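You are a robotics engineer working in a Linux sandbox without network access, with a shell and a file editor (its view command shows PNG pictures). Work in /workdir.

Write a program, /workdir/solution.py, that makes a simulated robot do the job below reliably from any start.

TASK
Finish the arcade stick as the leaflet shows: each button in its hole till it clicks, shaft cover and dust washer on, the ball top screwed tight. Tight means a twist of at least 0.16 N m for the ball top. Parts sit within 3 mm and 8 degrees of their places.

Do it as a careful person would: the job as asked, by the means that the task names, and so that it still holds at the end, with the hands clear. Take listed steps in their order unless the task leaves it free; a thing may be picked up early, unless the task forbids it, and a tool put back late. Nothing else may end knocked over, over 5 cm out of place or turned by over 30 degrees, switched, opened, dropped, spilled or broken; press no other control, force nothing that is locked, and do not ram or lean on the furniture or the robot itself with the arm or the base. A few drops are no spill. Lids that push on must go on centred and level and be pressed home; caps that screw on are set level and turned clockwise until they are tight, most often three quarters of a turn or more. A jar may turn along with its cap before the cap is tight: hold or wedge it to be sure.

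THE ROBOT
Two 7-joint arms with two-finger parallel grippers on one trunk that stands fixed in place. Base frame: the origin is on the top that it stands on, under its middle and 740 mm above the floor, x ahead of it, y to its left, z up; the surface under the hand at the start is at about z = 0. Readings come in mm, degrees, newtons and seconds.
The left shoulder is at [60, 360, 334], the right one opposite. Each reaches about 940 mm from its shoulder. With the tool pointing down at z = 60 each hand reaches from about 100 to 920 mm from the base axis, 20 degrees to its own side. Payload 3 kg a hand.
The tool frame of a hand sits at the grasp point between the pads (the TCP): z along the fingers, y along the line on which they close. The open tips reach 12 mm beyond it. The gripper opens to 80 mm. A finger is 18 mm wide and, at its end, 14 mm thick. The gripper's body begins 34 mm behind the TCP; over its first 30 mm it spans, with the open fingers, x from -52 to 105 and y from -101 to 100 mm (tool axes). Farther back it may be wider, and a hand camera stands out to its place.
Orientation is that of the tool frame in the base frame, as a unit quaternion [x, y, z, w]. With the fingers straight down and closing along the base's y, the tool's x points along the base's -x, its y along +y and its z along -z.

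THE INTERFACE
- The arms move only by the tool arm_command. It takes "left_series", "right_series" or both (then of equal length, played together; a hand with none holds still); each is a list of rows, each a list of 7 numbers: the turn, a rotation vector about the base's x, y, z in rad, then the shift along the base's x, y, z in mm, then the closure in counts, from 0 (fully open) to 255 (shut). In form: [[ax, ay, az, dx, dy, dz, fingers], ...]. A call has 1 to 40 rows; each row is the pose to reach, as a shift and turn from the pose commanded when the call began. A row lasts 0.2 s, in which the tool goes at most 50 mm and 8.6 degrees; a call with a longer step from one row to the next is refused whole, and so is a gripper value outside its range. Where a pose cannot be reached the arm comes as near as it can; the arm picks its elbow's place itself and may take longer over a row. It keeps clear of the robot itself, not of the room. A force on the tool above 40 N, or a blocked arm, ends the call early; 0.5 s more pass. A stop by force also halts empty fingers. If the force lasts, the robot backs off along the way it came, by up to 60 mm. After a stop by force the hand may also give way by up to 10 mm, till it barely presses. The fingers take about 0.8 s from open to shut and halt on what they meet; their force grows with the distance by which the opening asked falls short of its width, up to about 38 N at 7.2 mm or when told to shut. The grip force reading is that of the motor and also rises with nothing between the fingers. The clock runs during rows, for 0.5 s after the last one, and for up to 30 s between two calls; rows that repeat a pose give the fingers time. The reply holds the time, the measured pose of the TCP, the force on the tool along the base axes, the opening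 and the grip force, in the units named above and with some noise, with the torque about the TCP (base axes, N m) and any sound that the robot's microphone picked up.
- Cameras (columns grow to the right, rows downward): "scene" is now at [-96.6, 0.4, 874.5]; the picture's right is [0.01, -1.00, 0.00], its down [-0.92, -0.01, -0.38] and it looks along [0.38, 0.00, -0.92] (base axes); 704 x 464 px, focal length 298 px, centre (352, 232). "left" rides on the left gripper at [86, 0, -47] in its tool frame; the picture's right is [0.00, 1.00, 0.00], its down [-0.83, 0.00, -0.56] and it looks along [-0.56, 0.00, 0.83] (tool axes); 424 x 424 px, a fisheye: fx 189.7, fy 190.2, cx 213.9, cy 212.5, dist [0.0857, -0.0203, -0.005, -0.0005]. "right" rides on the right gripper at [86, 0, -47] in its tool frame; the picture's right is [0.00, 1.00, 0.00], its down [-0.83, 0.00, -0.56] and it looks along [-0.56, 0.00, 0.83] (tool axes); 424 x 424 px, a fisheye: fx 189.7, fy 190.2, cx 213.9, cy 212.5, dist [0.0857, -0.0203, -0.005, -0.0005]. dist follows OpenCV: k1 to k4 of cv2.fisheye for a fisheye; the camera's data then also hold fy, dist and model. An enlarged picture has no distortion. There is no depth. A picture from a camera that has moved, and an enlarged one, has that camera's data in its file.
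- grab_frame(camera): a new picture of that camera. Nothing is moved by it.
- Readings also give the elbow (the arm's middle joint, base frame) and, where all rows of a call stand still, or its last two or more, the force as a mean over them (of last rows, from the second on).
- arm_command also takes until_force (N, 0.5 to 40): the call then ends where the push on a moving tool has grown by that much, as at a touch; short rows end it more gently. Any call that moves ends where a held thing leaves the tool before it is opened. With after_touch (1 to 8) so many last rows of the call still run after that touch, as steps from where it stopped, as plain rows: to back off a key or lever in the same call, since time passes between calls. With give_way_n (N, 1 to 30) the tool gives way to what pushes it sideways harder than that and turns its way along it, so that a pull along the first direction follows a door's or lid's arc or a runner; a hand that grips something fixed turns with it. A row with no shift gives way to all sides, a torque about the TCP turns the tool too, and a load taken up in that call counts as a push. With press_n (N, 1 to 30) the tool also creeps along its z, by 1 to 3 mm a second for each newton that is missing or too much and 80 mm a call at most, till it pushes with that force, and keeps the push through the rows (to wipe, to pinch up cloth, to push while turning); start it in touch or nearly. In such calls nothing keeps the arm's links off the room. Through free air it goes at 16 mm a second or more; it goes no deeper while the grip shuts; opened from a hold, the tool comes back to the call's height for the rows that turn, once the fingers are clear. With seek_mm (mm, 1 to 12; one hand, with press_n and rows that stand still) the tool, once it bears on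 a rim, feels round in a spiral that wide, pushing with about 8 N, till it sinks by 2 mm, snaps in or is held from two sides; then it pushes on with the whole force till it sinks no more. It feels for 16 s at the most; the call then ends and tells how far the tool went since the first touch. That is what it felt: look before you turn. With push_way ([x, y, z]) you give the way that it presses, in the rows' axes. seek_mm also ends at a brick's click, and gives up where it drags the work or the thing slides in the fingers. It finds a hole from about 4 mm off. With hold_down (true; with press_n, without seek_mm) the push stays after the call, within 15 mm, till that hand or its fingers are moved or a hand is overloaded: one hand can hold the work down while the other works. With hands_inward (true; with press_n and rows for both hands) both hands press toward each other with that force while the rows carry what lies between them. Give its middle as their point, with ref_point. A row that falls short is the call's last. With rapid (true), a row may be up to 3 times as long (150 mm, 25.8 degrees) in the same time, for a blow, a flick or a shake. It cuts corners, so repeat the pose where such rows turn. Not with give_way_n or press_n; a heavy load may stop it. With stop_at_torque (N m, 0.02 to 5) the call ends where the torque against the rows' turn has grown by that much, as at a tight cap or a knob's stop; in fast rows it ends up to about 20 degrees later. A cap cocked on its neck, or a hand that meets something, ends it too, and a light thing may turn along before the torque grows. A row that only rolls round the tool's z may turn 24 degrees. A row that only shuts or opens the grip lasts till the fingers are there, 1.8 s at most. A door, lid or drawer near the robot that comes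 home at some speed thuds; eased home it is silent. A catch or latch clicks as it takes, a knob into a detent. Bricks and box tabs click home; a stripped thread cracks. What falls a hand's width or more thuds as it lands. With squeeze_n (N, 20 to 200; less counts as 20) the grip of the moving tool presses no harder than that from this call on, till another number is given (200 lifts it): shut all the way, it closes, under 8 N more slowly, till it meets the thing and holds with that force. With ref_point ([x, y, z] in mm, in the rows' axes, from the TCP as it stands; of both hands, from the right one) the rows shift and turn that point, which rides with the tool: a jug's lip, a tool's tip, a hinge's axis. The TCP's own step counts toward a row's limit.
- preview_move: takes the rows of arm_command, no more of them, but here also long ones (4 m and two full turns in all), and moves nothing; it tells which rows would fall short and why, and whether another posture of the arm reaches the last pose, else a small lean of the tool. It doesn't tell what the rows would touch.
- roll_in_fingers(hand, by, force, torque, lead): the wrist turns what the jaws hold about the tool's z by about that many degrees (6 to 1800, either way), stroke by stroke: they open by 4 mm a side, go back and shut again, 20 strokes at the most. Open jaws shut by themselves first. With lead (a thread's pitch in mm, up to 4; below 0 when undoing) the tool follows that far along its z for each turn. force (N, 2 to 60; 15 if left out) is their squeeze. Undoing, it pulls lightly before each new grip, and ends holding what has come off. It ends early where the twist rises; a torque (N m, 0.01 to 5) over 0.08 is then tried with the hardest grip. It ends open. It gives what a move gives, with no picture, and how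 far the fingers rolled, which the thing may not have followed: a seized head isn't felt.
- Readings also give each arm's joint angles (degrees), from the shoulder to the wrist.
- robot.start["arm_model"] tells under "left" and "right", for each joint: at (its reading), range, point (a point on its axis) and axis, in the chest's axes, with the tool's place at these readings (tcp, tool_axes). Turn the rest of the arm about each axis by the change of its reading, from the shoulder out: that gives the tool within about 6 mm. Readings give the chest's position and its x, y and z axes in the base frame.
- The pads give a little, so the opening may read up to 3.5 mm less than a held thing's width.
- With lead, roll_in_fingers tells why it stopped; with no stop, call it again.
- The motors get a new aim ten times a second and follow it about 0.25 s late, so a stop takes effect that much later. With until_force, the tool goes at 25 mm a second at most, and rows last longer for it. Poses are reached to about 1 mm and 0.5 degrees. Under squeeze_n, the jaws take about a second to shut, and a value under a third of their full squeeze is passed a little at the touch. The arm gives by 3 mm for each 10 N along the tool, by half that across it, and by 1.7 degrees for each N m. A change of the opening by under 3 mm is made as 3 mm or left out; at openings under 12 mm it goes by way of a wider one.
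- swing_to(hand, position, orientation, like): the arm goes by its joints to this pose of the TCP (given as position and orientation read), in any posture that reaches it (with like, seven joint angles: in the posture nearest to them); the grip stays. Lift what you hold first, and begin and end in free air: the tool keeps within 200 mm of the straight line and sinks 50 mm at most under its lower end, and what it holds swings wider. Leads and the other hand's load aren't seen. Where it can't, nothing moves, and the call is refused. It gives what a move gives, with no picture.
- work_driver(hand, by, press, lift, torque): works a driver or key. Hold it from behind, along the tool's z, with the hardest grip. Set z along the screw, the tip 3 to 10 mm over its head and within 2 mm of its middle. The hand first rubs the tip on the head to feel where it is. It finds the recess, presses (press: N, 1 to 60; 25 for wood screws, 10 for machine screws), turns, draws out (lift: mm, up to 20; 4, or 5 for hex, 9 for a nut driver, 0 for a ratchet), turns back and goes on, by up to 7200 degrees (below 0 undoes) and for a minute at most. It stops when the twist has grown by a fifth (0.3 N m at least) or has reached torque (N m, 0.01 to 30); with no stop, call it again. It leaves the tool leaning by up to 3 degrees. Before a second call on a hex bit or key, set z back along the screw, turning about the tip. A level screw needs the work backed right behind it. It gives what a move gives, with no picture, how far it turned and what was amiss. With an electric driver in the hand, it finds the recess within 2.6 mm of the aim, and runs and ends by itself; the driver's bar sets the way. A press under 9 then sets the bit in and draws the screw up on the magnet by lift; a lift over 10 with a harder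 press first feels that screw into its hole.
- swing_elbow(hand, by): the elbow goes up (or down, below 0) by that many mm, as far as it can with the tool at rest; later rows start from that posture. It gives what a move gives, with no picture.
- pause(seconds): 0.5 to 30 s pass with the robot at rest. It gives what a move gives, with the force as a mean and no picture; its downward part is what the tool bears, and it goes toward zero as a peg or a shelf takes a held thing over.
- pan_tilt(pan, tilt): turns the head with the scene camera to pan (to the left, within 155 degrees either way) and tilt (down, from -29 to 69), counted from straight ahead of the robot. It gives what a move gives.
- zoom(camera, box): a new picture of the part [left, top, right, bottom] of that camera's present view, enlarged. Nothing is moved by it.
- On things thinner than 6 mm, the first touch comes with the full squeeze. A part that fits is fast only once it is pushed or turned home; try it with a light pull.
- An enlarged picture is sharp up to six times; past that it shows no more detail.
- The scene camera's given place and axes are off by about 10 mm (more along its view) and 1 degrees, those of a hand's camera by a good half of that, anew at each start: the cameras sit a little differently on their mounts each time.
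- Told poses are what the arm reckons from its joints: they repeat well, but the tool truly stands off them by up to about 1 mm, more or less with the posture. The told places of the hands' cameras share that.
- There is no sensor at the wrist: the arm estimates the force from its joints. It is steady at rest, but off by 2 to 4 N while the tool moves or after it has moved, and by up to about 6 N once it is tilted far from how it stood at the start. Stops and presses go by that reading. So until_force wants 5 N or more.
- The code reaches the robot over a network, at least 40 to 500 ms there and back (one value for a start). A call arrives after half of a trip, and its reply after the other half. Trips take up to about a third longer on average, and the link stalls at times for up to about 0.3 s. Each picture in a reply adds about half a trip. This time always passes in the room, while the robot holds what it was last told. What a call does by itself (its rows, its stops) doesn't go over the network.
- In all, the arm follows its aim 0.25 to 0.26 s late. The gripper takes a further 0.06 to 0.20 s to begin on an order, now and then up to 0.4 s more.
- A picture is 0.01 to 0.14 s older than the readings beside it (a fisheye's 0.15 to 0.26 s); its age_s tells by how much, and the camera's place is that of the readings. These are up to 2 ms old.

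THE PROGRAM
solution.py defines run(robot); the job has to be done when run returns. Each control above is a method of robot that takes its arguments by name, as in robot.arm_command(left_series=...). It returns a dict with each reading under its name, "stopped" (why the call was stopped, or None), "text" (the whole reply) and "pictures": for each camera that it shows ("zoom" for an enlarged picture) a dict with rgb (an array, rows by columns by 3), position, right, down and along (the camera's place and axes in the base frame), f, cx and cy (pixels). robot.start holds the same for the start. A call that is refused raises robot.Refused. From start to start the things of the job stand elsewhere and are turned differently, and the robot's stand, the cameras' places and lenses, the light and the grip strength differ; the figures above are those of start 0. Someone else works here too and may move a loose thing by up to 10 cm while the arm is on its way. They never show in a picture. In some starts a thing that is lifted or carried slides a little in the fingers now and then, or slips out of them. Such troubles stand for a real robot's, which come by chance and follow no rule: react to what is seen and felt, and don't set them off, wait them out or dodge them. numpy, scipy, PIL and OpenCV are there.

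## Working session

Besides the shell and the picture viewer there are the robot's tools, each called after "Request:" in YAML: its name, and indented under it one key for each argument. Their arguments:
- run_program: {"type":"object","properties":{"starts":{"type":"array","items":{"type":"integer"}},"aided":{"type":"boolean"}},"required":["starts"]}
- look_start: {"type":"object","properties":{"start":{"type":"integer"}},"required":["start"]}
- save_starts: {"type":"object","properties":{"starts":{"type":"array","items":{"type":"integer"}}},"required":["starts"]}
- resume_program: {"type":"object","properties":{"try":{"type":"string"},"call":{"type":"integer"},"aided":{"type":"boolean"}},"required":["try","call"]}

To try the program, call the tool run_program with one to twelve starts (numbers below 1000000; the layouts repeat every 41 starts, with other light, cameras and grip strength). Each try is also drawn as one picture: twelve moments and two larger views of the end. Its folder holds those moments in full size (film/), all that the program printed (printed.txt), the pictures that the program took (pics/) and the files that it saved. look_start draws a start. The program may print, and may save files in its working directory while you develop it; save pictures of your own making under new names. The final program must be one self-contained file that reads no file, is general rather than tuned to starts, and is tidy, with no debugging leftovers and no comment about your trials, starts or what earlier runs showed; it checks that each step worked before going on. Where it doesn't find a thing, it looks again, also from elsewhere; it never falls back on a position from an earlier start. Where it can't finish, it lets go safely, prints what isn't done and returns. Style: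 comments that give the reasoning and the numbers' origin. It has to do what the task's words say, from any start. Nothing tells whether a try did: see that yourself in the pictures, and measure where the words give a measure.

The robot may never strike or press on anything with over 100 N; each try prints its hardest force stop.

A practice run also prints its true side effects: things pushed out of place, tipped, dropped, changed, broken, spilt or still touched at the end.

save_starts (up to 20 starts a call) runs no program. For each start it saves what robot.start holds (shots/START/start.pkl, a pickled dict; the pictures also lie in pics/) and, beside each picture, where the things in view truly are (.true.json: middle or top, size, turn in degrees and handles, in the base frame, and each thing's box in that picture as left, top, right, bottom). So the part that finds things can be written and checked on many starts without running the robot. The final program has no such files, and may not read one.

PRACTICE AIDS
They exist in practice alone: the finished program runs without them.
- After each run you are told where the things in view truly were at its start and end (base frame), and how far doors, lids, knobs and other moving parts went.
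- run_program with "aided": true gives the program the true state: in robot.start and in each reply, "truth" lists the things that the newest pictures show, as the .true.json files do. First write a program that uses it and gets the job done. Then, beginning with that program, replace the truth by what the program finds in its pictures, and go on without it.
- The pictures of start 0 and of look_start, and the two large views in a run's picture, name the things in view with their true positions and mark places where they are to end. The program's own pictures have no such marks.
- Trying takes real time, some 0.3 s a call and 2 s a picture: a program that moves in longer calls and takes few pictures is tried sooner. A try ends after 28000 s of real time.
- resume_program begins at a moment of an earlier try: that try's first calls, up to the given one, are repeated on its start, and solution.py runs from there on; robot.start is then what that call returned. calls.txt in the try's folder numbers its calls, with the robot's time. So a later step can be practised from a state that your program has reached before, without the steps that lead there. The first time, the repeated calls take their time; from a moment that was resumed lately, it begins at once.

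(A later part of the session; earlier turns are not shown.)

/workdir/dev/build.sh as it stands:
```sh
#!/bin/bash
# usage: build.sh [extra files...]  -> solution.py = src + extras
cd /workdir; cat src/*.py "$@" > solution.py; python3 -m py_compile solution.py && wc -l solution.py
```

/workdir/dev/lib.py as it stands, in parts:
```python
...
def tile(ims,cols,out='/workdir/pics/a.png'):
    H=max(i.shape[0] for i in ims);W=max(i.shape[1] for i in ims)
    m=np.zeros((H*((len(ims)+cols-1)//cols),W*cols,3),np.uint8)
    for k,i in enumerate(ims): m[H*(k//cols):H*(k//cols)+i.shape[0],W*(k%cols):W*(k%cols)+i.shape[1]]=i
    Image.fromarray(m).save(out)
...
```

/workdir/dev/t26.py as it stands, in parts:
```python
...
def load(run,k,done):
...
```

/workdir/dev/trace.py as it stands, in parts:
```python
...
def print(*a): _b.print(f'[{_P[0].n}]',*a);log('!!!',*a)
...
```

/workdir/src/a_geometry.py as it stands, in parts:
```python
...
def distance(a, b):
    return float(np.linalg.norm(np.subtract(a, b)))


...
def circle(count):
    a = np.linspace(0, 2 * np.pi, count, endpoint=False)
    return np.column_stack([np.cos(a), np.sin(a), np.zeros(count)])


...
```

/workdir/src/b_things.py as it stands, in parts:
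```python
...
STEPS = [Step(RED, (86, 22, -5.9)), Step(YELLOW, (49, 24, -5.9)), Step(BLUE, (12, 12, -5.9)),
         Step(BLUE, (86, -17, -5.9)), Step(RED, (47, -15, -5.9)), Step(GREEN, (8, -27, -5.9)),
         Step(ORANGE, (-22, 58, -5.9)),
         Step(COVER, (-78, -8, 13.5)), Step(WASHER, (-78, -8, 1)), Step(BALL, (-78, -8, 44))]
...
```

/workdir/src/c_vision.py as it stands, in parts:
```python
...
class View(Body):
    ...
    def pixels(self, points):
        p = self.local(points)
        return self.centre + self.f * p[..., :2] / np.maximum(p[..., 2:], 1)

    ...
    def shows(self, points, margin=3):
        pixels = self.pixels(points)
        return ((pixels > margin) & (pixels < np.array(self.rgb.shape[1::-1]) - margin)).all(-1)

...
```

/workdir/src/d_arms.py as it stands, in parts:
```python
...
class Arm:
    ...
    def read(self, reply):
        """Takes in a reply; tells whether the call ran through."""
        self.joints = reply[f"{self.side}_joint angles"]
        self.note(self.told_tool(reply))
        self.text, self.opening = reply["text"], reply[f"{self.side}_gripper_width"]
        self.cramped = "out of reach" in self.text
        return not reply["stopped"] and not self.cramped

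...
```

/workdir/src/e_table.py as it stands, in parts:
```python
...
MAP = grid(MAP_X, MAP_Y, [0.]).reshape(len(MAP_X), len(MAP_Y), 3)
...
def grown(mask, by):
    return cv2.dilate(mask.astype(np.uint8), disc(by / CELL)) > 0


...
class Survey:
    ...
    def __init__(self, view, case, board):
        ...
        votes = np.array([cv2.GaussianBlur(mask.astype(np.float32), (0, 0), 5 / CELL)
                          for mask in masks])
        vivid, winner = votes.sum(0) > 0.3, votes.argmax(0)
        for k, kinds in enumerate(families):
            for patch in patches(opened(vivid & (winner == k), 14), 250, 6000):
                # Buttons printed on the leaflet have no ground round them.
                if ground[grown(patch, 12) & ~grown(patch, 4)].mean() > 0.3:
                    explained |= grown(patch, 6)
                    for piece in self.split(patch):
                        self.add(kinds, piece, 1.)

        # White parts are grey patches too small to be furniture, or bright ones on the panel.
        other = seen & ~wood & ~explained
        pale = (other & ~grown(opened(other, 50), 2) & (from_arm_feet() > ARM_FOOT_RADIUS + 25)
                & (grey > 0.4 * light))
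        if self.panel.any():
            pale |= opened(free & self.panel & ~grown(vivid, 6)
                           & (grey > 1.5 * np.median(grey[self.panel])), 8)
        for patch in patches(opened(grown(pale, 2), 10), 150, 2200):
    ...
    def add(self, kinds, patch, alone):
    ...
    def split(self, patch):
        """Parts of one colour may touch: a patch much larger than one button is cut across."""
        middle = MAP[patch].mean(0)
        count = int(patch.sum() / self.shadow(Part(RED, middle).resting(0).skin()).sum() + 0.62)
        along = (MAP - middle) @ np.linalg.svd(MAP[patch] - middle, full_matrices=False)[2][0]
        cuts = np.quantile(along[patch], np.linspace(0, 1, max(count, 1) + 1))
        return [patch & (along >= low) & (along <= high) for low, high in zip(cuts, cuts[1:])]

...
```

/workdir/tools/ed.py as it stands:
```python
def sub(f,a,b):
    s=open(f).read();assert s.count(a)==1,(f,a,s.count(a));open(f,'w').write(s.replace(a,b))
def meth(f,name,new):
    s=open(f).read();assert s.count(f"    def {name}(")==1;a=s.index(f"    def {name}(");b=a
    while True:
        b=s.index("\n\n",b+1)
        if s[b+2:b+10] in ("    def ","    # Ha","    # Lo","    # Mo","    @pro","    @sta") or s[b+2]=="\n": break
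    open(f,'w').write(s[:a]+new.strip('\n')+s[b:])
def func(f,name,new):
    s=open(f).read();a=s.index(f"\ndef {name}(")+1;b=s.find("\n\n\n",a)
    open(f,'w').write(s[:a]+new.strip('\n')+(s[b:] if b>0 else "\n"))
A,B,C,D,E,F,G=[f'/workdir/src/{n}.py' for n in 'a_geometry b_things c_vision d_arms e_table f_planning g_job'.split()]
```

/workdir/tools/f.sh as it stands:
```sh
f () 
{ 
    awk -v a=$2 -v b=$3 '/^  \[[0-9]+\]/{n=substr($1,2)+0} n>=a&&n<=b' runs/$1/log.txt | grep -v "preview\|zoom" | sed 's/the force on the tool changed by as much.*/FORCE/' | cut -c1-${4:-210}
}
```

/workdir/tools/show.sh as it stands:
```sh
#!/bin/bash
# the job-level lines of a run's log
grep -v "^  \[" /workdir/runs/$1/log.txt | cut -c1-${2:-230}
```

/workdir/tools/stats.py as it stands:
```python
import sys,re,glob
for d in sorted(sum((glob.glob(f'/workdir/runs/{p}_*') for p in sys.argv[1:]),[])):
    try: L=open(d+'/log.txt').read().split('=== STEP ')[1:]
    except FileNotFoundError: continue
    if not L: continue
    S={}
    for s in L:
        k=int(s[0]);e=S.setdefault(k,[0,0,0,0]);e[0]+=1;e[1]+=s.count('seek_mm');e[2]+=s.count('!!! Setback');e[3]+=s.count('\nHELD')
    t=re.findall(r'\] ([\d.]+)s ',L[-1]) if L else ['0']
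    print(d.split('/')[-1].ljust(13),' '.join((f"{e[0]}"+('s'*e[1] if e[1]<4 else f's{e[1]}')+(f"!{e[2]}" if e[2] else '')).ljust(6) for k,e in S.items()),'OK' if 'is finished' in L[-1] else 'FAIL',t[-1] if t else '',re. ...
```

View /workdir/runs/029_start11/film.png

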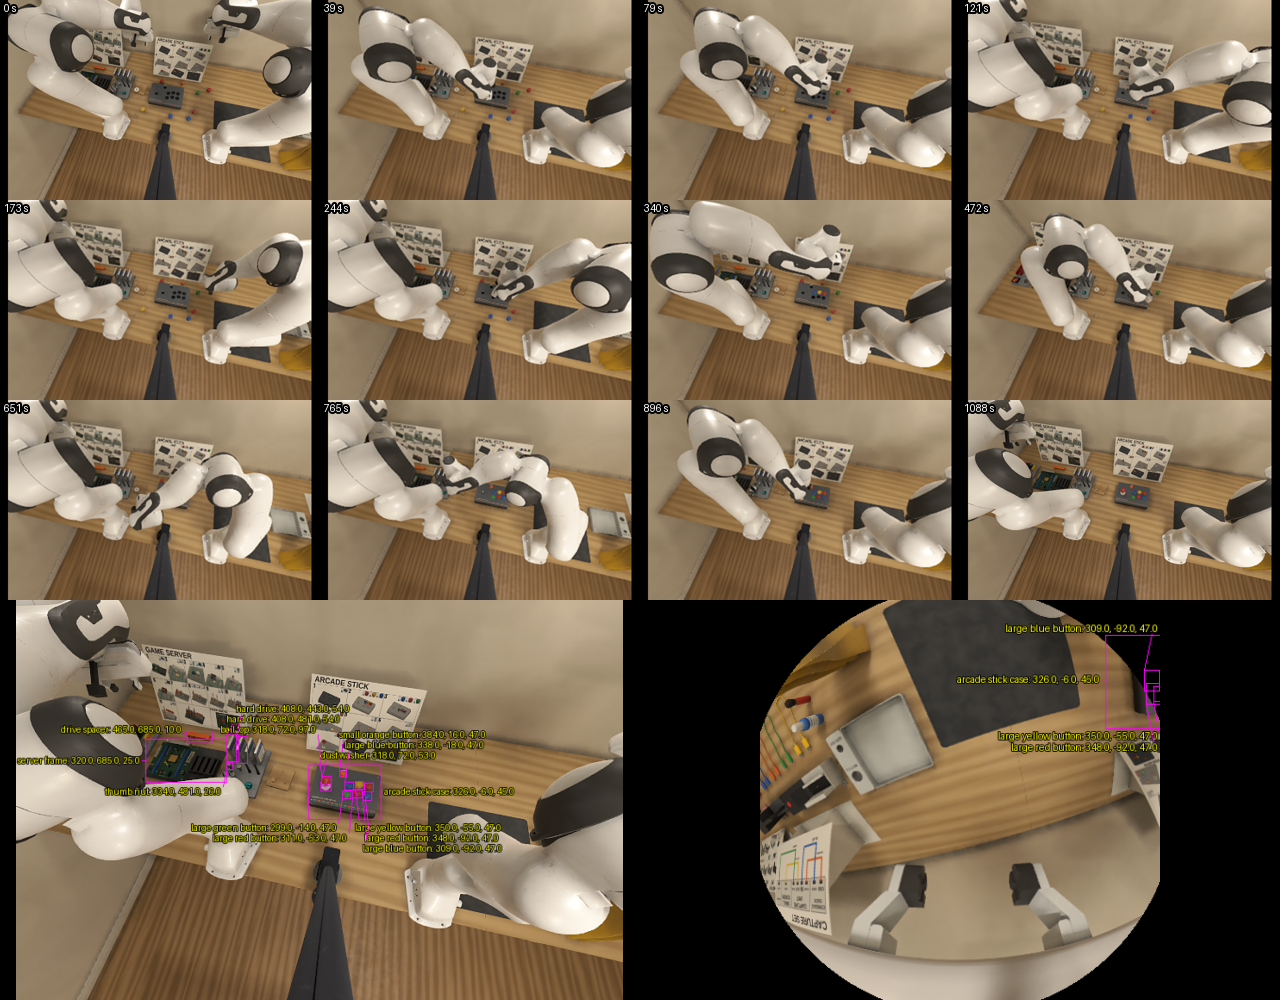

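```bash
cd /workdir; cat > dev/t27.py <<'EOF'
exec(open('/workdir/dev/t26.py').read().split("if __name__")[0])
s,case,board,arms=load('029_start1',290,STEPS[:6])
im=np.clip(s.view.rgb,0,255).astype(np.uint8).copy()
for sp in s.spots:
    p=s.view.pixels(sp.at);cv2.circle(im,(int(p[0]),int(p[1])),16,(0,255,255),1);print(sp.kinds[0].name,sp.at,sp.alone,sp.patch.sum()*4,s.view.shows(MAP)[grown(sp.patch,12)].mean())
tile([cv2.resize(im,None,fx=1.6,fy=1.6)],1)
EOF
python3 dev/t27.py
```

```text
ball top [193.99 120.36  15.5 ] 1.0 1316 1.0
ball top [464.03 525.36  15.5 ] 1.0 620 0.6975881261595547
ball top [512.82 206.62  15.5 ] 1.0 1152 1.0
shaft cover [  2.17 454.53  13.5 ] 0.5065502183406113 284 0.9182058047493403
dust washer [311.57 178.79  23.  ] 1.0 1552 1.0
shaft cover [366.   51.8  13.5] 1.0 380 1.0
dust washer [473.91 408.39  23.  ] 0.7036082474226805 1216 1.0
dust washer [475.79 285.99  23.  ] 0.7272727272727273 1004 1.0
dust washer [477.24 327.14  23.  ] 0.7126436781609196 968 1.0
shaft cover [485.59 372.5   13.5 ] 0.6848484848484848 864 1.0
```

View /workdir/pics/a.png

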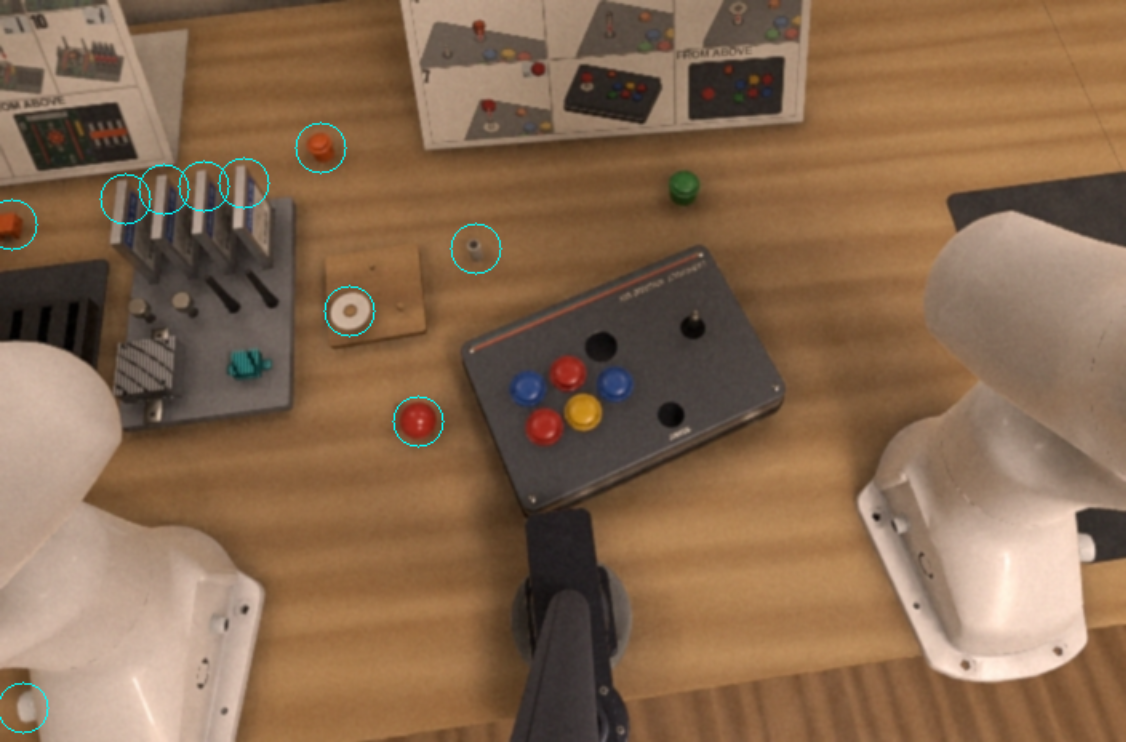

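```bash
cd /workdir; cat > /tmp/e.py <<'EOF'
exec(open('/workdir/tools/ed.py').read())
sub(E,"""                    for piece in self.split(patch):
                        self.add(kinds, piece, 1.)
""","""                    for piece in self.split(patch):  # one at the picture's edge may be longer
                        self.add(kinds, piece, seen[grown(piece, 12)].mean())
""")
EOF
python3 /tmp/e.py; dev/build.sh dev/hook.py dev/trace.py dev/x4.py
```

```text
1886 solution.py
```

Request:
run_program:
  starts: [15,16,18,43]
  aided: true

```text
start 15: the program ran to its end; ended at 3061 s after 1599 calls; force stops 0; side effects: none; picture: runs/030_start15/film.png
truly, at the start (base frame, mm): arcade stick case middle [320.0, -65.0, 45.0], turned -90.0 degrees; shaft cover middle [193.0, 88.0, 14.0], turned -176.0 degrees; dust washer middle [294.0, 191.0, 23.0], turned -99.0 degrees; large blue button middle [181.0, -160.0, 14.0], turned -161.0 degrees; large yellow button middle [215.0, 162.0, 14.0], turned -16.0 degrees; large red button middle [376.0, -277.0, 14.0], turned 177.0 degrees; large green button middle [98.0, -180.0, 14.0], turned -151.0 degrees; large red button middle [374.0, -385.0, 14.0], turned -156.0 degrees; large blue button middle [306.0, -355.0, 14.0], turned -136.0 degrees; small orange button middle [453.0, -11.0, 14.0], turned 146.0 degrees; ball top middle [445.0, 91.0, 16.0], turned 169.0 degrees; arcade stick leaflet middle [602.0, -102.0, 133.0], turned -86.0 degrees; hard drive middle [408.0, 267.0, 54.0], turned -90.0 degrees; hard drive middle [408.0, 305.0, 54.0], turned -90.0 degrees; hard drive middle [408.0, 343.0, 54.0], turned -90.0 degrees; antenna middle [334.0, 261.0, 47.0], turned -90.0 degrees
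truly, at the end (base frame, mm): arcade stick case middle [320.0, -65.0, 45.0], turned -90.0 degrees; shaft cover middle [304.0, -15.0, 66.0], turned -7.0 degrees; dust washer middle [294.0, 191.0, 23.0], turned -99.0 degrees; large blue button middle [332.0, -77.0, 47.0], turned -159.0 degrees; large yellow button middle [344.0, -114.0, 47.0], turned 82.0 degrees; large red button middle [342.0, -151.0, 47.0], turned 178.0 degrees; large green button middle [293.0, -73.0, 47.0], turned 107.0 degrees; large red button middle [305.0, -112.0, 47.0], turned 7.0 degrees; large blue button middle [303.0, -151.0, 47.0], turned -112.0 degrees; small orange button middle [378.0, -43.0, 47.0], turned -157.0 degrees; ball top middle [445.0, 91.0, 16.0], turned 169.0 degrees; server frame middle [320.0, 585.0, 25.0], turned -90.0 degrees; drive spacer middle [465.0, 585.0, 10.0], turned -90.0 degrees; game server leaflet middle [619.0, 585.0, 133.0], turned -90.0 degrees; card holder middle [340.0, 847.0, 11.0], turned -90.0 degrees
[77] Setback: dev drop
[137] Setback: dev drop
[202] Setback: dev drop
[263] Setback: dev drop
[324] Setback: dev drop
[452] Setback: dev drop
[546] Setback: dev drop
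[675] Setback: dev drop
[702] Setback: dev drop
[718] Setback: no shaft cover is at [408. 701.]
[793] Setback: no shaft cover is at [ 483. -783.]
[864] Setback: no shaft cover is at [362. 721.]
[931] Setback: no free way is in reach
[1001] Setback: no shaft cover is at [412. 606.]
[1076] Setback: no shaft cover is at [483. 378.]
[1151] Setback: no shaft cover is at [407. 439.]
[1215] Setback: no free way is in reach
[1282] Setback: no shaft cover is at [332. 725.]
[1350] Setback: no shaft cover is at [347. 724.]
[1414] Setback: no free way is in reach
[1473] Setback: no shaft cover is at [468. 781.]
[1533] Setback: no shaft cover is at [346. 720.]
[1593] Setback: no shaft cover is at [408. 702.]
[1599] Not done: shaft cover, dust washer, ball top

start 16: the program ran to its end; ended at 2403 s after 1197 calls; force stops 1, the hardest at 40 N; side effects: none; picture: runs/030_start16/film.png
truly, at the start (base frame, mm): arcade stick case middle [298.0, 38.0, 45.0], turned -88.0 degrees; dust washer middle [319.0, 285.0, 23.0], turned -82.0 degrees; large blue button middle [123.0, -37.0, 14.0], turned 122.0 degrees; large yellow button middle [223.0, 257.0, 14.0], turned 2.0 degrees; large red button middle [431.0, 119.0, 14.0], turned 43.0 degrees; large green button middle [226.0, -252.0, 14.0], turned -159.0 degrees; large red button middle [412.0, -326.0, 14.0], turned -160.0 degrees; large blue button middle [395.0, -135.0, 14.0], turned 0.0 degrees; small orange button middle [445.0, 185.0, 14.0], turned 138.0 degrees; ball top middle [453.0, 289.0, 16.0], turned -17.0 degrees; hard drive middle [408.0, 367.0, 54.0], turned -90.0 degrees; hard drive middle [408.0, 405.0, 54.0], turned -90.0 degrees; hard drive middle [408.0, 443.0, 54.0], turned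 -90.0 degrees; arcade stick leaflet middle [604.0, 80.0, 133.0], turned -90.0 degrees; hard drive middle [408.0, 481.0, 54.0], turned -90.0 degrees; antenna middle [334.0, 399.0, 47.0], turned -90.0 degrees
truly, at the end (base frame, mm): arcade stick case middle [298.0, 38.0, 45.0], turned -88.0 degrees; dust washer middle [266.0, -22.0, 58.0], turned -72.0 degrees; large blue button middle [284.0, -48.0, 47.0], turned 90.0 degrees; large yellow button middle [324.0, -10.0, 47.0], turned 46.0 degrees; large red button middle [323.0, -47.0, 47.0], turned 26.0 degrees; large green button middle [272.0, 29.0, 47.0], turned -139.0 degrees; large red button middle [285.0, -9.0, 47.0], turned 41.0 degrees; large blue button middle [311.0, 27.0, 47.0], turned 30.0 degrees; small orange button middle [356.0, 62.0, 47.0], turned -53.0 degrees; ball top middle [453.0, 289.0, 16.0], turned -17.0 degrees; server frame middle [320.0, 685.0, 25.0], turned -90.0 degrees; hard drive middle [408.0, 481.0, 54.0], turned -90.0 degrees; thumb nut middle [334.0, 481.0, 26.0], turned -90.0 degrees; drive spacer middle [465.0, 685.0, 10.0], turned -90.0 degrees; hard drive middle [408.0, 443.0, 54.0], turned -90.0 degrees; large heat sink middle [272.0, 469.0, 35.0], turned -90.0 degrees
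[74] Setback: dev drop
[137] Setback: dev drop
[198] Setback: dev drop
[261] Setback: dev drop
[311] Setback: no red button is at [451. 289.]
[329] Setback: no free way is in reach
[344] Setback: no free way is in reach
[361] Setback: no free way is in reach
[375] Setback: no free way is in reach
[396] Setback: no free way is in reach
[415] Setback: no free way is in reach
[476] Setback: dev drop
[546] Setback: dev drop
[611] Setback: dev drop
[733] Setback: dev drop
[759] Setback: dev drop
[844] Setback: dev drop
[877] Setback: dev drop
[898] Setback: no free way is in reach
[918] Setback: no free way is in reach
[941] Setback: no free way is in reach
[964] Setback: no free way is in reach
[985] Setback: no free way is in reach
[1008] Setback: no free way is in reach
[1027] Setback: no free way is in reach
[1048] Setback: no free way is in reach
[1071] Setback: no free way is in reach
[1095] Setback: no free way is in reach
[1118] Setback: no free way is in reach
[1139] Setback: no free way is in reach
[1164] Setback: no free way is in reach
[1189] Setback: no free way is in reach
[1197] Not done: dust washer, ball top

start 18: the program ran to its end; ended at 2029 s after 1299 calls; force stops 1, the hardest at 53 N; side effects: none; picture: runs/030_start18/film.png
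truly, at the start (base frame, mm): arcade stick case middle [271.0, -80.0, 45.0], turned -91.0 degrees; dust washer middle [268.0, 170.0, 23.0], turned -77.0 degrees; large blue button middle [263.0, -271.0, 14.0], turned 106.0 degrees; large yellow button middle [158.0, 128.0, 14.0], turned -124.0 degrees; large red button middle [101.0, -26.0, 14.0], turned 72.0 degrees; large green button middle [50.0, -183.0, 14.0], turned -165.0 degrees; large red button middle [349.0, -279.0, 14.0], turned 102.0 degrees; large blue button middle [131.0, -180.0, 14.0], turned -144.0 degrees; small orange button middle [389.0, 98.0, 14.0], turned -110.0 degrees; ball top middle [396.0, 240.0, 15.0], turned 145.0 degrees; arcade stick leaflet middle [526.0, -65.0, 133.0], turned -92.0 degrees; hard drive middle [358.0, 317.0, 54.0], turned -90.0 degrees; hard drive middle [358.0, 355.0, 54.0], turned -90.0 degrees; hard drive middle [358.0, 393.0, 54.0], turned -90.0 degrees; peg board middle [295.0, 153.0, 13.0], turned -77.0 degrees; antenna middle [284.0, 311.0, 47.0], turned -90.0 degrees
truly, at the end (base frame, mm): arcade stick case middle [271.0, -80.0, 45.0], turned -91.0 degrees; shaft cover middle [175.0, 248.0, 14.0], turned 4.0 degrees; dust washer middle [268.0, 170.0, 23.0], turned -77.0 degrees; large yellow button middle [294.0, -129.0, 47.0], turned 148.0 degrees; large red button middle [101.0, -26.0, 14.0], turned 72.0 degrees; large green button middle [50.0, -183.0, 14.0], turned -165.0 degrees; large red button middle [292.0, -166.0, 47.0], turned -62.0 degrees; large blue button middle [283.0, -92.0, 47.0], turned -154.0 degrees; small orange button middle [389.0, 98.0, 14.0], turned -110.0 degrees; ball top middle [396.0, 240.0, 15.0], turned 145.0 degrees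; server frame middle [270.0, 635.0, 25.0], turned -90.0 degrees; game server leaflet middle [569.0, 635.0, 133.0], turned -90.0 degrees; drive spacer middle [415.0, 635.0, 10.0], turned -90.0 degrees; hard drive middle [358.0, 431.0, 54.0], turned -90.0 degrees; thumb nut middle [284.0, 431.0, 26.0], turned -90.0 degrees; hard drive middle [358.0, 393.0, 54.0], turned -90.0 degrees
[81] Setback: dev drop
[144] Setback: dev drop
[157] Setback: no yellow button is at [395. -39.]
[205] Setback: the yellow button does not go on
[368] Setback: dev drop
[441] Setback: dev drop
[451] Setback: a move was stopped
[519] Setback: no blue button is to be seen
[589] Setback: no blue button is to be seen
[659] Setback: no blue button is to be seen
[720] Setback: no blue button is to be seen
[783] Setback: no blue button is to be seen
[846] Setback: no blue button is to be seen
[909] Setback: no blue button is to be seen
[964] Setback: no blue button is to be seen
[1019] Setback: no blue button is to be seen
[1074] Setback: no blue button is to be seen
[1129] Setback: no blue button is to be seen
[1184] Setback: no blue button is to be seen
[1239] Setback: no blue button is to be seen
[1294] Setback: no blue button is to be seen
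[1299] Not done: blue button, red button, green button, orange button, shaft cover, dust washer, ball top

start 43: the program ran to its end; ended at 2879 s after 1526 calls; force stops 0; side effects: none; picture: runs/030_start43/film.png
truly, at the start (base frame, mm): arcade stick case middle [248.0, 31.0, 45.0], turned 172.0 degrees; shaft cover middle [395.0, -159.0, 14.0], turned 178.0 degrees; dust washer middle [366.0, 284.0, 23.0], turned -118.0 degrees; large blue button middle [115.0, -121.0, 14.0], turned -30.0 degrees; large yellow button middle [163.0, 265.0, 14.0], turned -158.0 degrees; large red button middle [411.0, -235.0, 14.0], turned -172.0 degrees; large green button middle [205.0, -270.0, 14.0], turned 71.0 degrees; large red button middle [342.0, -207.0, 14.0], turned -88.0 degrees; large blue button middle [190.0, -153.0, 14.0], turned 165.0 degrees; small orange button middle [463.0, 75.0, 14.0], turned 31.0 degrees; ball top middle [268.0, 225.0, 16.0], turned 109.0 degrees; arcade stick leaflet middle [614.0, 58.0, 133.0], turned -89.0 degrees; hard drive middle [408.0, 367.0, 54.0], turned -90.0 degrees; hard drive middle [408.0, 405.0, 54.0], turned -90.0 degrees; hard drive middle [408.0, 443.0, 54.0], turned -90.0 degrees; hard drive middle [408.0, 481.0, 54.0], turned -90.0 degrees
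truly, at the end (base frame, mm): arcade stick case middle [280.0, 82.0, 45.0], turned 163.0 degrees; shaft cover middle [395.0, -159.0, 14.0], turned 178.0 degrees; dust washer middle [366.0, 284.0, 23.0], turned -118.0 degrees; large blue button middle [265.0, 74.0, 47.0], turned -162.0 degrees; large yellow button middle [226.0, 73.0, 47.0], turned 8.0 degrees; large red button middle [191.0, 85.0, 47.0], turned 58.0 degrees; large green button middle [205.0, -270.0, 14.0], turned 71.0 degrees; large red button middle [685.0, -165.0, 16.0], turned -121.0 degrees; large blue button middle [202.0, 123.0, 47.0], turned 50.0 degrees; small orange button middle [463.0, 75.0, 14.0], turned 31.0 degrees; ball top middle [268.0, 225.0, 16.0], turned 109.0 degrees; server frame middle [320.0, 685.0, 25.0], turned -90.0 degrees; hard drive middle [408.0, 481.0, 54.0], turned -90.0 degrees; thumb nut middle [334.0, 481.0, 26.0], turned -90.0 degrees; drive spacer middle [465.0, 685.0, 10.0], turned -90.0 degrees; hard drive middle [408.0, 443.0, 54.0], turned -90.0 degrees
[27] Setback: the views of the case disagree
[106] Setback: dev drop
[228] Setback: dev drop
[379] Setback: dev drop
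[472] Setback: dev drop
[588] Setback: dev drop
[600] Setback: no red button is at [269. 224.]
[616] Setback: no red button is at [462. 713.]
[650] Setback: no red button is at [267. 224.]
[727] Setback: no red button is at [267. 224.]
[801] Setback: no red button is at [460. 676.]
[872] Setback: no red button is at [460. 640.]
[943] Setback: no red button is at [461. 642.]
[1018] Setback: no red button is at [267. 224.]
[1089] Setback: no red button is at [462. 713.]
[1164] Setback: no red button is at [267. 224.]
[1238] Setback: no red button is at [460. 676.]
[1309] Setback: no red button is at [461. 639.]
[1384] Setback: no red button is at [461. 645.]
[1455] Setback: no red button is to be seen
[1520] Setback: no red button is at [461. 714.]
[1526] Not done: red button, green button, orange button, shaft cover, dust washer, ball top
```

```bash
cd /workdir; for s in 15 16 18 43; do echo "--- $s"; grep -h DROPPED runs/030_start$s/log.txt | cut -c1-170; done; python3 tools/stats.py 030
```

```text
--- 15
DROPPED table [ 440. -364.    0.] 97 [([376.0, -277.0, 14.0], 0), ([401.0, -215.0, 14.0], 0)]
DROPPED hole [329.58 -73.21  52.5 ] 14 [([331.0, -80.0, 60.0], 33)]
DROPPED panel [323.83 -50.82  52.5 ] 40 [([317.0, -48.0, 66.0], 0), ([306.0, -355.0, 14.0], 0)]
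DROPPED hole [290.81 -76.48  52.5 ] 14 [([332.0, -77.0, 47.0], 0), ([292.0, -58.0, 66.0], 0)]
DROPPED table [ 430. -284.    0.] 79 [([342.0, -151.0, 47.0], 0), ([370.0, -291.0, 14.0], 180)]
DROPPED tip [ 430. -284.    0.] 69 [([341.0, -282.0, 16.0], 84)]
DROPPED table [ 430. -282.    0.] 100 [([589.0, -378.0, 13.0], 84)]
DROPPED table [ 430. -282.    0.] 76 [([423.0, -280.0, 14.0], 180)]
DROPPED panel [299.64 -55.04  52.5 ] 53 [([304.0, -15.0, 66.0], 180)]
--- 16
DROPPED panel [366.59 -58.69  52.5 ] 41 [([431.0, 119.0, 14.0], 0), ([405.0, -10.0, 16.0], 84)]
DROPPED table [ 420. -238.    0.] 66 [([419.0, -236.0, 14.0], 0)]
DROPPED panel [292.23 -22.38  52.5 ] 32 [([491.0, -115.0, 14.0], 0), ([395.0, -135.0, 14.0], 0)]
DROPPED tip [ 396. -180.    0.] 96 [([411.0, -162.0, 14.0], 0), ([311.0, 27.0, 47.0], 0)]
DROPPED panel [333.9  123.05  52.5 ] 51 [([323.0, -47.0, 47.0], 0), ([333.0, 122.0, 66.0], 0)]
DROPPED table [ 396. -180.    0.] 104 [([424.0, -303.0, 14.0], 0)]
DROPPED table [ 410. -176.    0.] 103 [([460.0, -177.0, 14.0], 180)]
DROPPED table [ 396. -180.    0.] 79 [([397.0, -182.0, 14.0], 0)]
DROPPED panel [317.5 -52.2  52.5] 38 [([317.0, -88.0, 58.0], 90)]
DROPPED table [ 400. -190.    0.] 86 [([399.0, -189.0, 1.0], 0)]
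DROPPED panel [282.85 -10.18  52.5 ] 25 [([266.0, -22.0, 58.0], 14)]
--- 18
DROPPED tip [504. 250.   0.] 74 [([101.0, -26.0, 14.0], 0), ([506.0, 246.0, 14.0], 0)]
DROPPED panel [ 315.14 -150.95   52.5 ] 52 [([389.0, -40.0, 14.0], 180)]
DROPPED hole [ 253.69 -164.48   52.5 ] 14 [([263.0, -271.0, 14.0], 0), ([251.0, -162.0, 60.0], 29)]
DROPPED table [496. 200.   0.] 99 [([656.0, 127.0, 14.0], 180), ([283.0, -92.0, 47.0], 0)]
--- 43
DROPPED panel [327.01 100.05  52.5 ] 33 [([379.0, 98.0, 66.0], 180), ([342.0, -207.0, 14.0], 0)]
DROPPED panel [225.99  69.29  52.5 ] 34 [([266.0, 74.0, 61.0], 146)]
DROPPED tip [ 430. -272.    0.] 90 [([426.0, -271.0, 14.0], 0), ([190.0, -153.0, 14.0], 0)]
DROPPED panel [224.23  81.44  52.5 ] 45 [([265.0, 74.0, 47.0], 0), ([217.0, 101.0, 68.0], 84)]
DROPPED table [ 468. -224.    0.] 98 [([191.0, 85.0, 47.0], 0), ([685.0, -165.0, 16.0], 84)]
030_start15   2!1    2!1    2!1    2!1    4!1    3s!1   4!1    16!16  FAIL 3060.5 ['315']
030_start16   2!1    2!1    2!1    2!1    10!8   2!1    4!1    4!2    16!16  FAIL 2402.5 ['342']
030_start18   2!1    7sss!3 2!1    16!16  FAIL 2029.4 ['196']
030_start43   4!1    5!1    2s!1   4s!1   16!16  FAIL 2878.6 ['410']
```

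```bash
cd /workdir; grep -l "slipped\|left the tool\|leaves the tool\|thud" runs/*/log.txt | head -30; grep -h -o "the held thing[^|]*\|sound[^|]*\|microphone[^|]*" runs/02[0-9]*/log.txt | sed 's/[0-9.]\+/N/g' | sort | uniq -c | sort -rn | head; for f in $(grep -l "slipped" runs/*/log.txt); do echo $f $(grep -c slipped $f); done; ls runs | wc -l
```

```text
runs/021_start9/log.txt
runs/022_start14/log.txt
runs/023_start41/log.txt
runs/023_start42/log.txt
runs/023_start52/log.txt
runs/030_start15/log.txt
runs/030_start16/log.txt
runs/030_start18/log.txt
runs/030_start43/log.txt
      5 the held thing left the tool; the commanded pose is now the measured one
runs/022_start14/log.txt 1
runs/023_start42/log.txt 3
runs/023_start52/log.txt 1
82
```

```bash
cd /workdir; . tools/f.sh; awk -v a=312 -v b=345 '/^  \[[0-9]+\]/{n=substr($1,2)+0} n>=a&&n<=b' runs/030_start16/log.txt | cut -c1-250; echo; f 030_start18 441 456 260
```

```text
  [312] 584.3s arm l 1  at [452.3, 289.2, 89.7] f [1.1, 0.0, 2.7] tz 0.06 w 42.5 
  [313] 585.4s arm r 1  at [329.6, -659.4, 400.0] f [0.1, 1.4, 2.5] tz -0.07 w 0.0 
=== STEP 4 red button
  [314] preview l every row is in reach
  [315] 588.1s arm l 6  at [452.2, 288.4, 200.1] f [0.9, -0.6, 1.0] tz 0.11 w 42.5 
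  [316] 591.5s arm l 13  at [330.1, 659.8, 400.2] f [1.9, -1.7, -0.1] tz 0.07 w 42.5 
  [317] 592.9s arm l 3  at [330.0, 659.9, 400.1] f [1.7, -1.5, 0.6] tz 0.12 w 42.5 
  [318] zoom {'camera': 'scene'}
SURVEY red(413,26) red(443,186) red(451,289) gre(227,-253) sha(254,206) dus(317,286) sha(482,404) board [316.67 285.73  -0.  ]
  [319] zoom {'camera': 'scene'}
  [320] zoom {'camera': 'scene'}
  [321] 603.6s swi r 0 {'hand': 'right', 'position': [369.00334221622086, -101.29952744688484, 400.0], 'like': [39.93638314696992, -28, 0, 136, 0, 72, -140.0636168530301], 'orientation': [1.0, 1.6081226496766366e-16, 0.0, 0.0]} at [369.3, -101.3, 400
  [322] preview r every row is in reach
CHOOSE right [490.   0. 300.] yaw 180 pitch 0.0 cost 0.0 best 0.0 crowd 0.0 way [400, 300, 300]
  [323] 606.3s arm r 8  at [489.8, -0.0, 300.1] f [-1.5, 0.4, 0.6] tz -0.1 w 80.0 
  [324] 607.8s arm r 3  at [489.8, -0.0, 299.9] f [-1.8, -0.2, 0.4] tz -0.12 w 80.0 
  [325] zoom {'camera': 'right'}
LOCATE [400.03  23.68  14.5 ] 1.15 alone 1.0 [0]
PROSPECTS [283.93  -9.26] [4. 4. 4. 4. 4.] [0. 0. 0. 0. 0.]
  [326] preview r every row is in reach
CHOOSE right [400.03  23.68  30.2 ] yaw 0 pitch 0.0 cost 57.9 best 27.3 crowd 0.0 way [299, 135, 90]
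  [327] 618.4s arm r 27  at [400.0, 23.4, 135.0] f [-0.1, 1.2, 1.7] tz -0.07 w 43.1 
  [328] 621.2s arm r 5 {'until_force': 12} at [400.0, 24.1, 90.0] f [-0.8, 2.3, 1.8] tz 0.03 w 43.1 
  [329] zoom {'camera': 'right'}
EXAMINE red button spot off [-4.97 -0.32 -1.5 ] true tilt 84 | found red button [403.78  24.93  15.89] tilt 85.1 off [-1.22  0.93 -0.11] true tilt 84 [('red', 7, 0.84), ('red', 16, 0.84), ('bal', 7, 0.3), ('bal', 16, 0.3), ('ora', 7, 0.81), ('ora', 1
!!! Setback: no free way is in reach
  [330] 624.3s arm l 1  at [329.9, 659.9, 400.1] f [1.8, -1.0, 0.5] tz 0.16 w 42.5 
  [331] 625.3s arm r 1  at [400.0, 24.1, 90.1] f [-0.7, 2.3, 1.7] tz 0.03 w 43.1 
=== STEP 4 red button
  [332] preview r every row is in reach
  [333] 628.6s arm r 8  at [399.9, 23.8, 300.1] f [-0.8, -0.2, -0.2] tz -0.05 w 43.1 
  [334] 633.2s arm r 19  at [330.0, -659.2, 399.5] f [-1.6, 2.4, -0.7] tz -0.11 w 43.1 
  [335] 634.6s arm r 3  at [329.8, -659.3, 400.1] f [-1.2, 1.6, -0.9] tz -0.12 w 43.1 
  [336] 637.5s swi r 0 {'hand': 'right', 'position': [329.6596343626199, -659.4873646673899, 400.0], 'like': [-48.0, -28, 0, 136, 0, 72, -28.0], 'orientation': [0.17364817766693036, 0.9848077530122081, 0.0, 0.0]} at [329.7, -659.8, 399.8] f [0.0, 1.9
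  [337] zoom {'camera': 'scene'}
SURVEY red(413,26) red(443,186) red(451,289) gre(227,-253) sha(254,206) dus(317,285) sha(482,404) board [316.67 285.48  -0.  ]
  [338] zoom {'camera': 'scene'}
  [339] zoom {'camera': 'scene'}
  [340] 648.5s swi l 0 {'hand': 'left', 'position': [369.00334221622086, 101.29952744688484, 400.0], 'like': [39.93638314696992, -28, 0, 136, 0, 72, -140.0636168530301], 'orientation': [1.0, -1.6081226496766366e-16, 0.0, 0.0]} at [368.6, 101.2, 400.5
  [341] preview l every row is in reach
CHOOSE left [490.   0. 300.] yaw -180 pitch 0.0 cost 5.0 best 0.0 crowd 0.0 way [400, 300, 300]
  [342] 651.3s arm l 8  at [490.6, -0.2, 299.6] f [0.0, -0.7, 0.4] tz 0.11 w 79.7 
  [343] 652.7s arm l 3  at [489.5, 0.2, 300.0] f [1.1, -0.4, 0.0] tz 0.01 w 79.7 
  [344] zoom {'camera': 'left'}
LOCATE [400.2   22.88  14.5 ] 1.12 alone 1.0 [0]
PROSPECTS [283.93  -9.26] [0. 0. 0. 0. 0.] [4. 4. 4. 4. 4.]
!!! Setback: no free way is in reach
  [345] 659.0s arm l 1  at [489.6, 0.2, 300.0] f [1.1, -0.3, 0.2] tz 0.01 w 79.7 

DROPPED table [496. 200.   0.] 99 [([656.0, 127.0, 14.0], 180), ([283.0, -92.0, 47.0], 0)]
!!! Setback: dev drop
  [442] 787.9s arm l 1  at [491.2, 192.9, 171.4] f [1.2, 0.9, -0.8] tz 0.01 w 79.7 
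  [443] 788.7s arm r 1  at [329.5, -659.6, 399.8] f [0.2, -0.3, -0.8] tz -0.17 w 41.5 
=== STEP 3 blue button
  [445] 790.5s arm l 3  at [491.3, 193.0, 200.0] f [-1.6, 2.8, -2.3] tz -0.04 w 79.7 
  [446] 794.0s arm l 15  at [329.6, 659.3, 399.9] f [0.3, 0.7, -1.5] tz 0.05 w 79.7 
  [447] 795.2s arm l 3  at [329.7, 659.1, 399.9] f [0.8, 2.1, -1.5] tz 0.02 w 79.7 
SURVEY red(104,-27) red(390,99) red(397,242) gre(51,-185) blu(660,132) sha(175,249) dus(268,170) dus(423,472) sha(430,351) board [267.8  170.12  -0.  ]
LOCATE [660.19 131.63  14.5 ] 0.71 alone 0.98 [0]
PROSPECTS [ 252.38 -164.06] [0. 0. 0. 0. 0.] [30. 30. 30. 30. 30.]
  [449] 802.0s swi r 0 {'hand': 'right', 'position': [367.3112471052688, -99.29173890610144, 400.0], 'like': [40.30969056035471, -28, 0, 136, 0, 72, 40.30969056035471], 'orientation': [0.0, 1.0, 0.0, 0.0]} at [367.2, -98.8, 400.5] f [-0.6, -0.2, 0.0] tz -0.1 w
CHOOSE right [658.57 131.63  30.69] yaw 0 pitch -33.0 cost 569.6 best 6.2 crowd 0.0 way [400, 135, 85]
  [451] 805.2s arm r 13  at [584.7, 118.1, 174.6] f [-4.0, -1.7, 3.5] tz -0.19 w 41.9 stopped in row 12 (right hand): the force on the tool passed its limit at 53 N (the readings are from after the stop); the commanded pose is now the measured one
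!!! Setback: a move was stopped
  [452] 806.0s arm l 1  at [329.6, 658.9, 400.1] f [-0.4, 2.1, -1.5] tz -0.05 w 79.7 
  [453] 806.8s arm r 1  at [584.8, 118.0, 174.9] f [-3.5, -1.7, 3.5] tz -0.16 w 41.5 
=== STEP 3 blue button
  [455] 809.5s arm r 6  at [586.3, 117.0, 298.4] f [1.0, -2.3, -0.1] tz 0.05 w 41.5 
  [456] 814.5s arm r 22  at [329.0, -659.3, 400.1] f [0.3, 0.3, -0.4] tz -0.14 w 41.5 
```

```bash
cd /workdir; grep -H -B3 -A2 "held thing left" runs/*/log.txt | cut -c1-260 | sed 's/^runs.//' | grep -v "preview\|zoom" | head -60; grep -l "held thing left" runs/*/calls.txt runs/*/*.txt 2>/dev/null | sort -u; ls runs | tr '\n' ' '
```

```text
021_start9/log.txt-  [332] 618.6s arm r 8  at [77.4, 90.9, 86.2] f [-1.6, -1.2, -2.1] tz -0.11 w 25.9 right joints allow a turn about the tool's z of: [280.0, -50.0]
021_start9/log.txt-CHOOSE right [ 349.52 -207.91   30.58] yaw 180 pitch -29.3 cost 5.4 best 4.4 crowd 0.0 way [135, 135, 60]
021_start9/log.txt:  [334] 623.6s arm r 19  at [350.0, -207.8, 82.3] f [-1.2, -0.2, -0.3] tz 0.03 w 0.0 right joints allow a turn about the tool's z of: [320.0, -30.0] | stopped in row 17 (right hand): the held thing left the tool; the commanded pose is n
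021_start9/log.txt-!!! Setback: a move was stopped
021_start9/log.txt-  [335] 624.4s arm l 1  at [330.3, 660.1, 400.5] f [1.0, 0.0, 0.4] tz 0.14 w 0.0 left joints allow a turn about the tool's z of: [240.0, -140.0]
--
022_start14/log.txt-  [188] 374.9s arm l 8  at [305.3, -201.8, 89.9] f [1.1, 0.0, -1.3] tz -0.02 w 31.5 
022_start14/log.txt-CHOOSE left [293.55  27.44  75.82] yaw -15 pitch -0.7 cost 3.3 best 3.3 crowd 0.0 way [135, 135, 104]
022_start14/log.txt:  [190] 376.7s arm l 12  at [302.4, -157.2, 135.1] f [0.4, -0.7, -0.7] tz -0.05 w 0.0 heard: thud | stopped in row 6 (left hand): the held thing left the tool; the commanded pose is now the measured one
022_start14/log.txt-!!! Setback: the part slipped from the fingers
022_start14/log.txt-  [191] 377.5s arm l 1  at [302.8, -157.2, 134.9] f [0.2, -0.7, -0.5] tz -0.06 w 0.0 
--
023_start42/log.txt-  [93] 196.5s arm r 8  at [97.1, 136.6, 89.4] f [-1.9, -0.5, 0.5] tz 0.06 w 31.8 
023_start42/log.txt-CHOOSE right [156.47 -65.09 135.08] yaw 225 pitch -4.5 cost 94.1 best 94.1 crowd 0.0 way [135, 135, 140, 140, 140]
023_start42/log.txt:  [95] 203.7s arm r 40  at [420.6, 4.2, 138.2] f [-0.4, -0.5, 0.5] tz 0.03 w 0.0 stopped in row 33 (right hand): the held thing left the tool; the commanded pose is now the measured one
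023_start42/log.txt-!!! Setback: the part slipped from the fingers
023_start42/log.txt-  [96] 204.5s arm l 1  at [329.2, 660.0, 399.8] f [-0.9, -0.4, 0.3] tz -0.04 w 80.1 
--
023_start42/log.txt-  [744] 1634.1s arm r 8  at [367.1, -122.6, 80.1] f [-0.5, 0.1, 0.1] tz 0.07 w 28.3 hardest press of base, trunk or arm so far: 32 N
023_start42/log.txt-CHOOSE right [ 375.38 -300.95   21.14] yaw 60 pitch 3.2 cost 356.0 best 354.0 crowd 0.0 way [135, 135, 51]
023_start42/log.txt:  [746] 1638.5s arm r 16  at [375.0, -287.2, 135.0] f [-0.6, 0.9, -0.2] tz -0.06 w 0.0 heard: thud | hardest press of base, trunk or arm so far: 32 N | stopped in row 14 (right hand): the held thing left the tool; the commanded pose is
023_start42/log.txt-!!! Setback: the part slipped from the fingers
023_start42/log.txt-  [747] 1639.3s arm l 1  at [329.7, 659.7, 399.9] f [-0.5, -0.5, -1.1] tz -0.09 w 0.0 hardest press of base, trunk or arm so far: 32 N
--
023_start52/log.txt-  [140] 289.8s arm r 8  at [537.2, -431.1, 74.7] f [1.1, 2.2, -1.2] tz 0.13 w 32.0 
023_start52/log.txt-CHOOSE right [ 515.18 -393.14   28.25] yaw -60 pitch -33.0 cost 28.1 best 16.1 crowd 0.0 way [200, 200, 58]
023_start52/log.txt:  [142] 293.1s arm r 19  at [532.9, -423.6, 200.0] f [1.0, 1.8, 0.1] tz 0.14 w 0.0 heard: thud | stopped in row 9 (right hand): the held thing left the tool; the commanded pose is now the measured one
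023_start52/log.txt-!!! Setback: the part slipped from the fingers
023_start52/log.txt-  [143] 293.9s arm l 1  at [330.0, 660.1, 399.4] f [0.7, 0.6, -1.4] tz -0.02 w 80.1 
runs/021_start9/log.txt
runs/022_start14/log.txt
runs/023_start42/log.txt
runs/023_start52/log.txt
001_start0 003_start14 003_start17 003_start18 003_start6 004_start0 005_start0 006_start0 007_start0 008_start11 008_start16 008_start18 008_start4 008_start5 008_start7 009_start0 010_start0 011_start0 012_start0 013_start1 013_start10 013_start14 013_start17 013_start18 013_start4 013_start6 013_start9 014_start0 015_start0 016_start0 017_start0 017_start11 017_start12 017_start4 018_start0 018_start1 018_start2 018_start3 019_start0 020_start0 020_start18 020_start6 020_start9 021_start0 021_start17 021_start6 021_start9 022_start0 022_start14 022_start17 022_start6 023_start41 023_start42 023_start52 023_start58 024_start17 024_start19 024_start2 024_start3 024_start4 024_start5 024_start7 024_start9 025_start9 026_start17 026_start4 026_start7 026_start9 027_start17 027_start19 027_start4 028_start17 029_start1 029_start10 029_start11 029_start12 029_start13 029_start8 030_start15 030_start16 030_start18 030_start43 
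```

```bash
cd /workdir; cat > dev/t28.py <<'EOF'
exec(open('/workdir/dev/t26.py').read().split("if __name__")[0])
ims=[]
for run,k,done,at in (('030_start15',712,7,[304,-15,66]),('030_start16',890,8,[266,-22,58]),('030_start16',318,4,[405,24,16]),('030_start18',448,3,[656,127,14]),('030_start43',614,4,[685,-165,16]),('030_start43',616,4,[685,-165,16])):
    s,case,board,arms=load(run,k,STEPS[:done]);at=np.array(at,float)
    p=s.view.pixels(at);print(run,k,p,[(sp.kinds[0].name,sp.at,round(sp.alone,2)) for sp in s.spots if distance(sp.at[:2],at[:2])<40])
    h=60 if at[0]<600 else 130
    ims.append(cv2.resize(cv2.getRectSubPix(np.clip(s.view.rgb*1.2,0,255).astype(np.uint8),(2*h,2*h),(float(p[0]),float(p[1]))),(420,420),interpolation=cv2.INTER_CUBIC))
tile(ims,3)
EOF
python3 dev/t28.py; tools/show.sh 030_start16 230 | grep -A8 "STEP 8" | tail -22
```

```text
030_start15 712 [ 39.27 213.48] []
030_start16 890 [697.98 240.31] []
030_start16 318 [333.58 143.02] [('red button', array([413.31,  25.95,  14.5 ]), np.float64(1.0))]
030_start18 448 [257.44  19.65] [('blue button', array([660.25, 131.71,  14.5 ]), np.float64(0.98))]
030_start43 614 [696.82 -12.1 ] []
030_start43 616 [696.82 -12.1 ] []
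LOCATE [254.1  -23.24  53.5 ] 1.86 alone 1.0 [52.5]
PROSPECTS [286.98 116.6 ] [ 4. 10. 36. 11.  4.] [3. 3. 3. 3. 3.]
CHOOSE left [253.71 -23.34  68.99] yaw 15 pitch 39.0 cost 164.0 best 54.6 crowd 0.0 way [299, 135, 121]
EXAMINE dust washer spot off [-11.9   -1.24  -4.5 ] true tilt 14 | found dust washer [265.72 -21.89  58.61] tilt 17.3 off [-0.28  0.11  0.61] true tilt 14 [('dus', 7, 0.1), ('dus', 16, 0.97)]
!!! Setback: no free way is in reach
=== STEP 8 dust washer
SURVEY bal(450,289) board [316.69 285.5   -0.  ]
CHOOSE left [490.   0. 300.] yaw -180 pitch 0.0 cost 30.0 best 0.0 crowd 0.0 way [399, 300, 300]
LOCATE [254.98 -23.64  53.5 ] 1.85 alone 1.0 [52.5]
PROSPECTS [286.98 116.6 ] [ 4. 10. 36. 11.  4.] [3. 3. 3. 3. 3.]
CHOOSE left [250.54 -23.64  67.61] yaw -180 pitch -12.0 cost 303.2 best 54.5 crowd 0.0 way [400, 135, 126]
EXAMINE dust washer spot off [-11.02  -1.64  -4.5 ] true tilt 14 | found dust washer [262.23 -21.37  54.55] tilt 12.6 off [-3.77  0.63 -3.45] true tilt 14 [('dus', 7, 0.9), ('dus', 16, 0.85)]
!!! Setback: no free way is in reach
=== STEP 8 dust washer
SURVEY bal(450,289) board [316.69 285.5   -0.  ]
CHOOSE left [490.   0. 300.] yaw -180 pitch 0.0 cost 35.0 best 0.0 crowd 0.0 way [399, 300, 300]
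LOCATE [253.94 -23.6   53.5 ] 1.8 alone 1.0 [52.5]
PROSPECTS [286.98 116.6 ] [ 4. 10. 36. 11.  4.] [3. 3. 3. 3. 3.]
CHOOSE right [249.11 -24.89  66.  ] yaw 195 pitch 0.0 cost 151.5 best 54.5 crowd 0.0 way [399, 135, 126]
EXAMINE dust washer spot off [-12.06  -1.6   -4.5 ] true tilt 14 | found dust washer [263.85 -21.73  54.4 ] tilt 12.6 off [-2.15  0.27 -3.6 ] true tilt 14 [('dus', 7, 0.91), ('dus', 16, 0.86)]
!!! Setback: no free way is in reach
!!! Not done: dust washer, ball top
```

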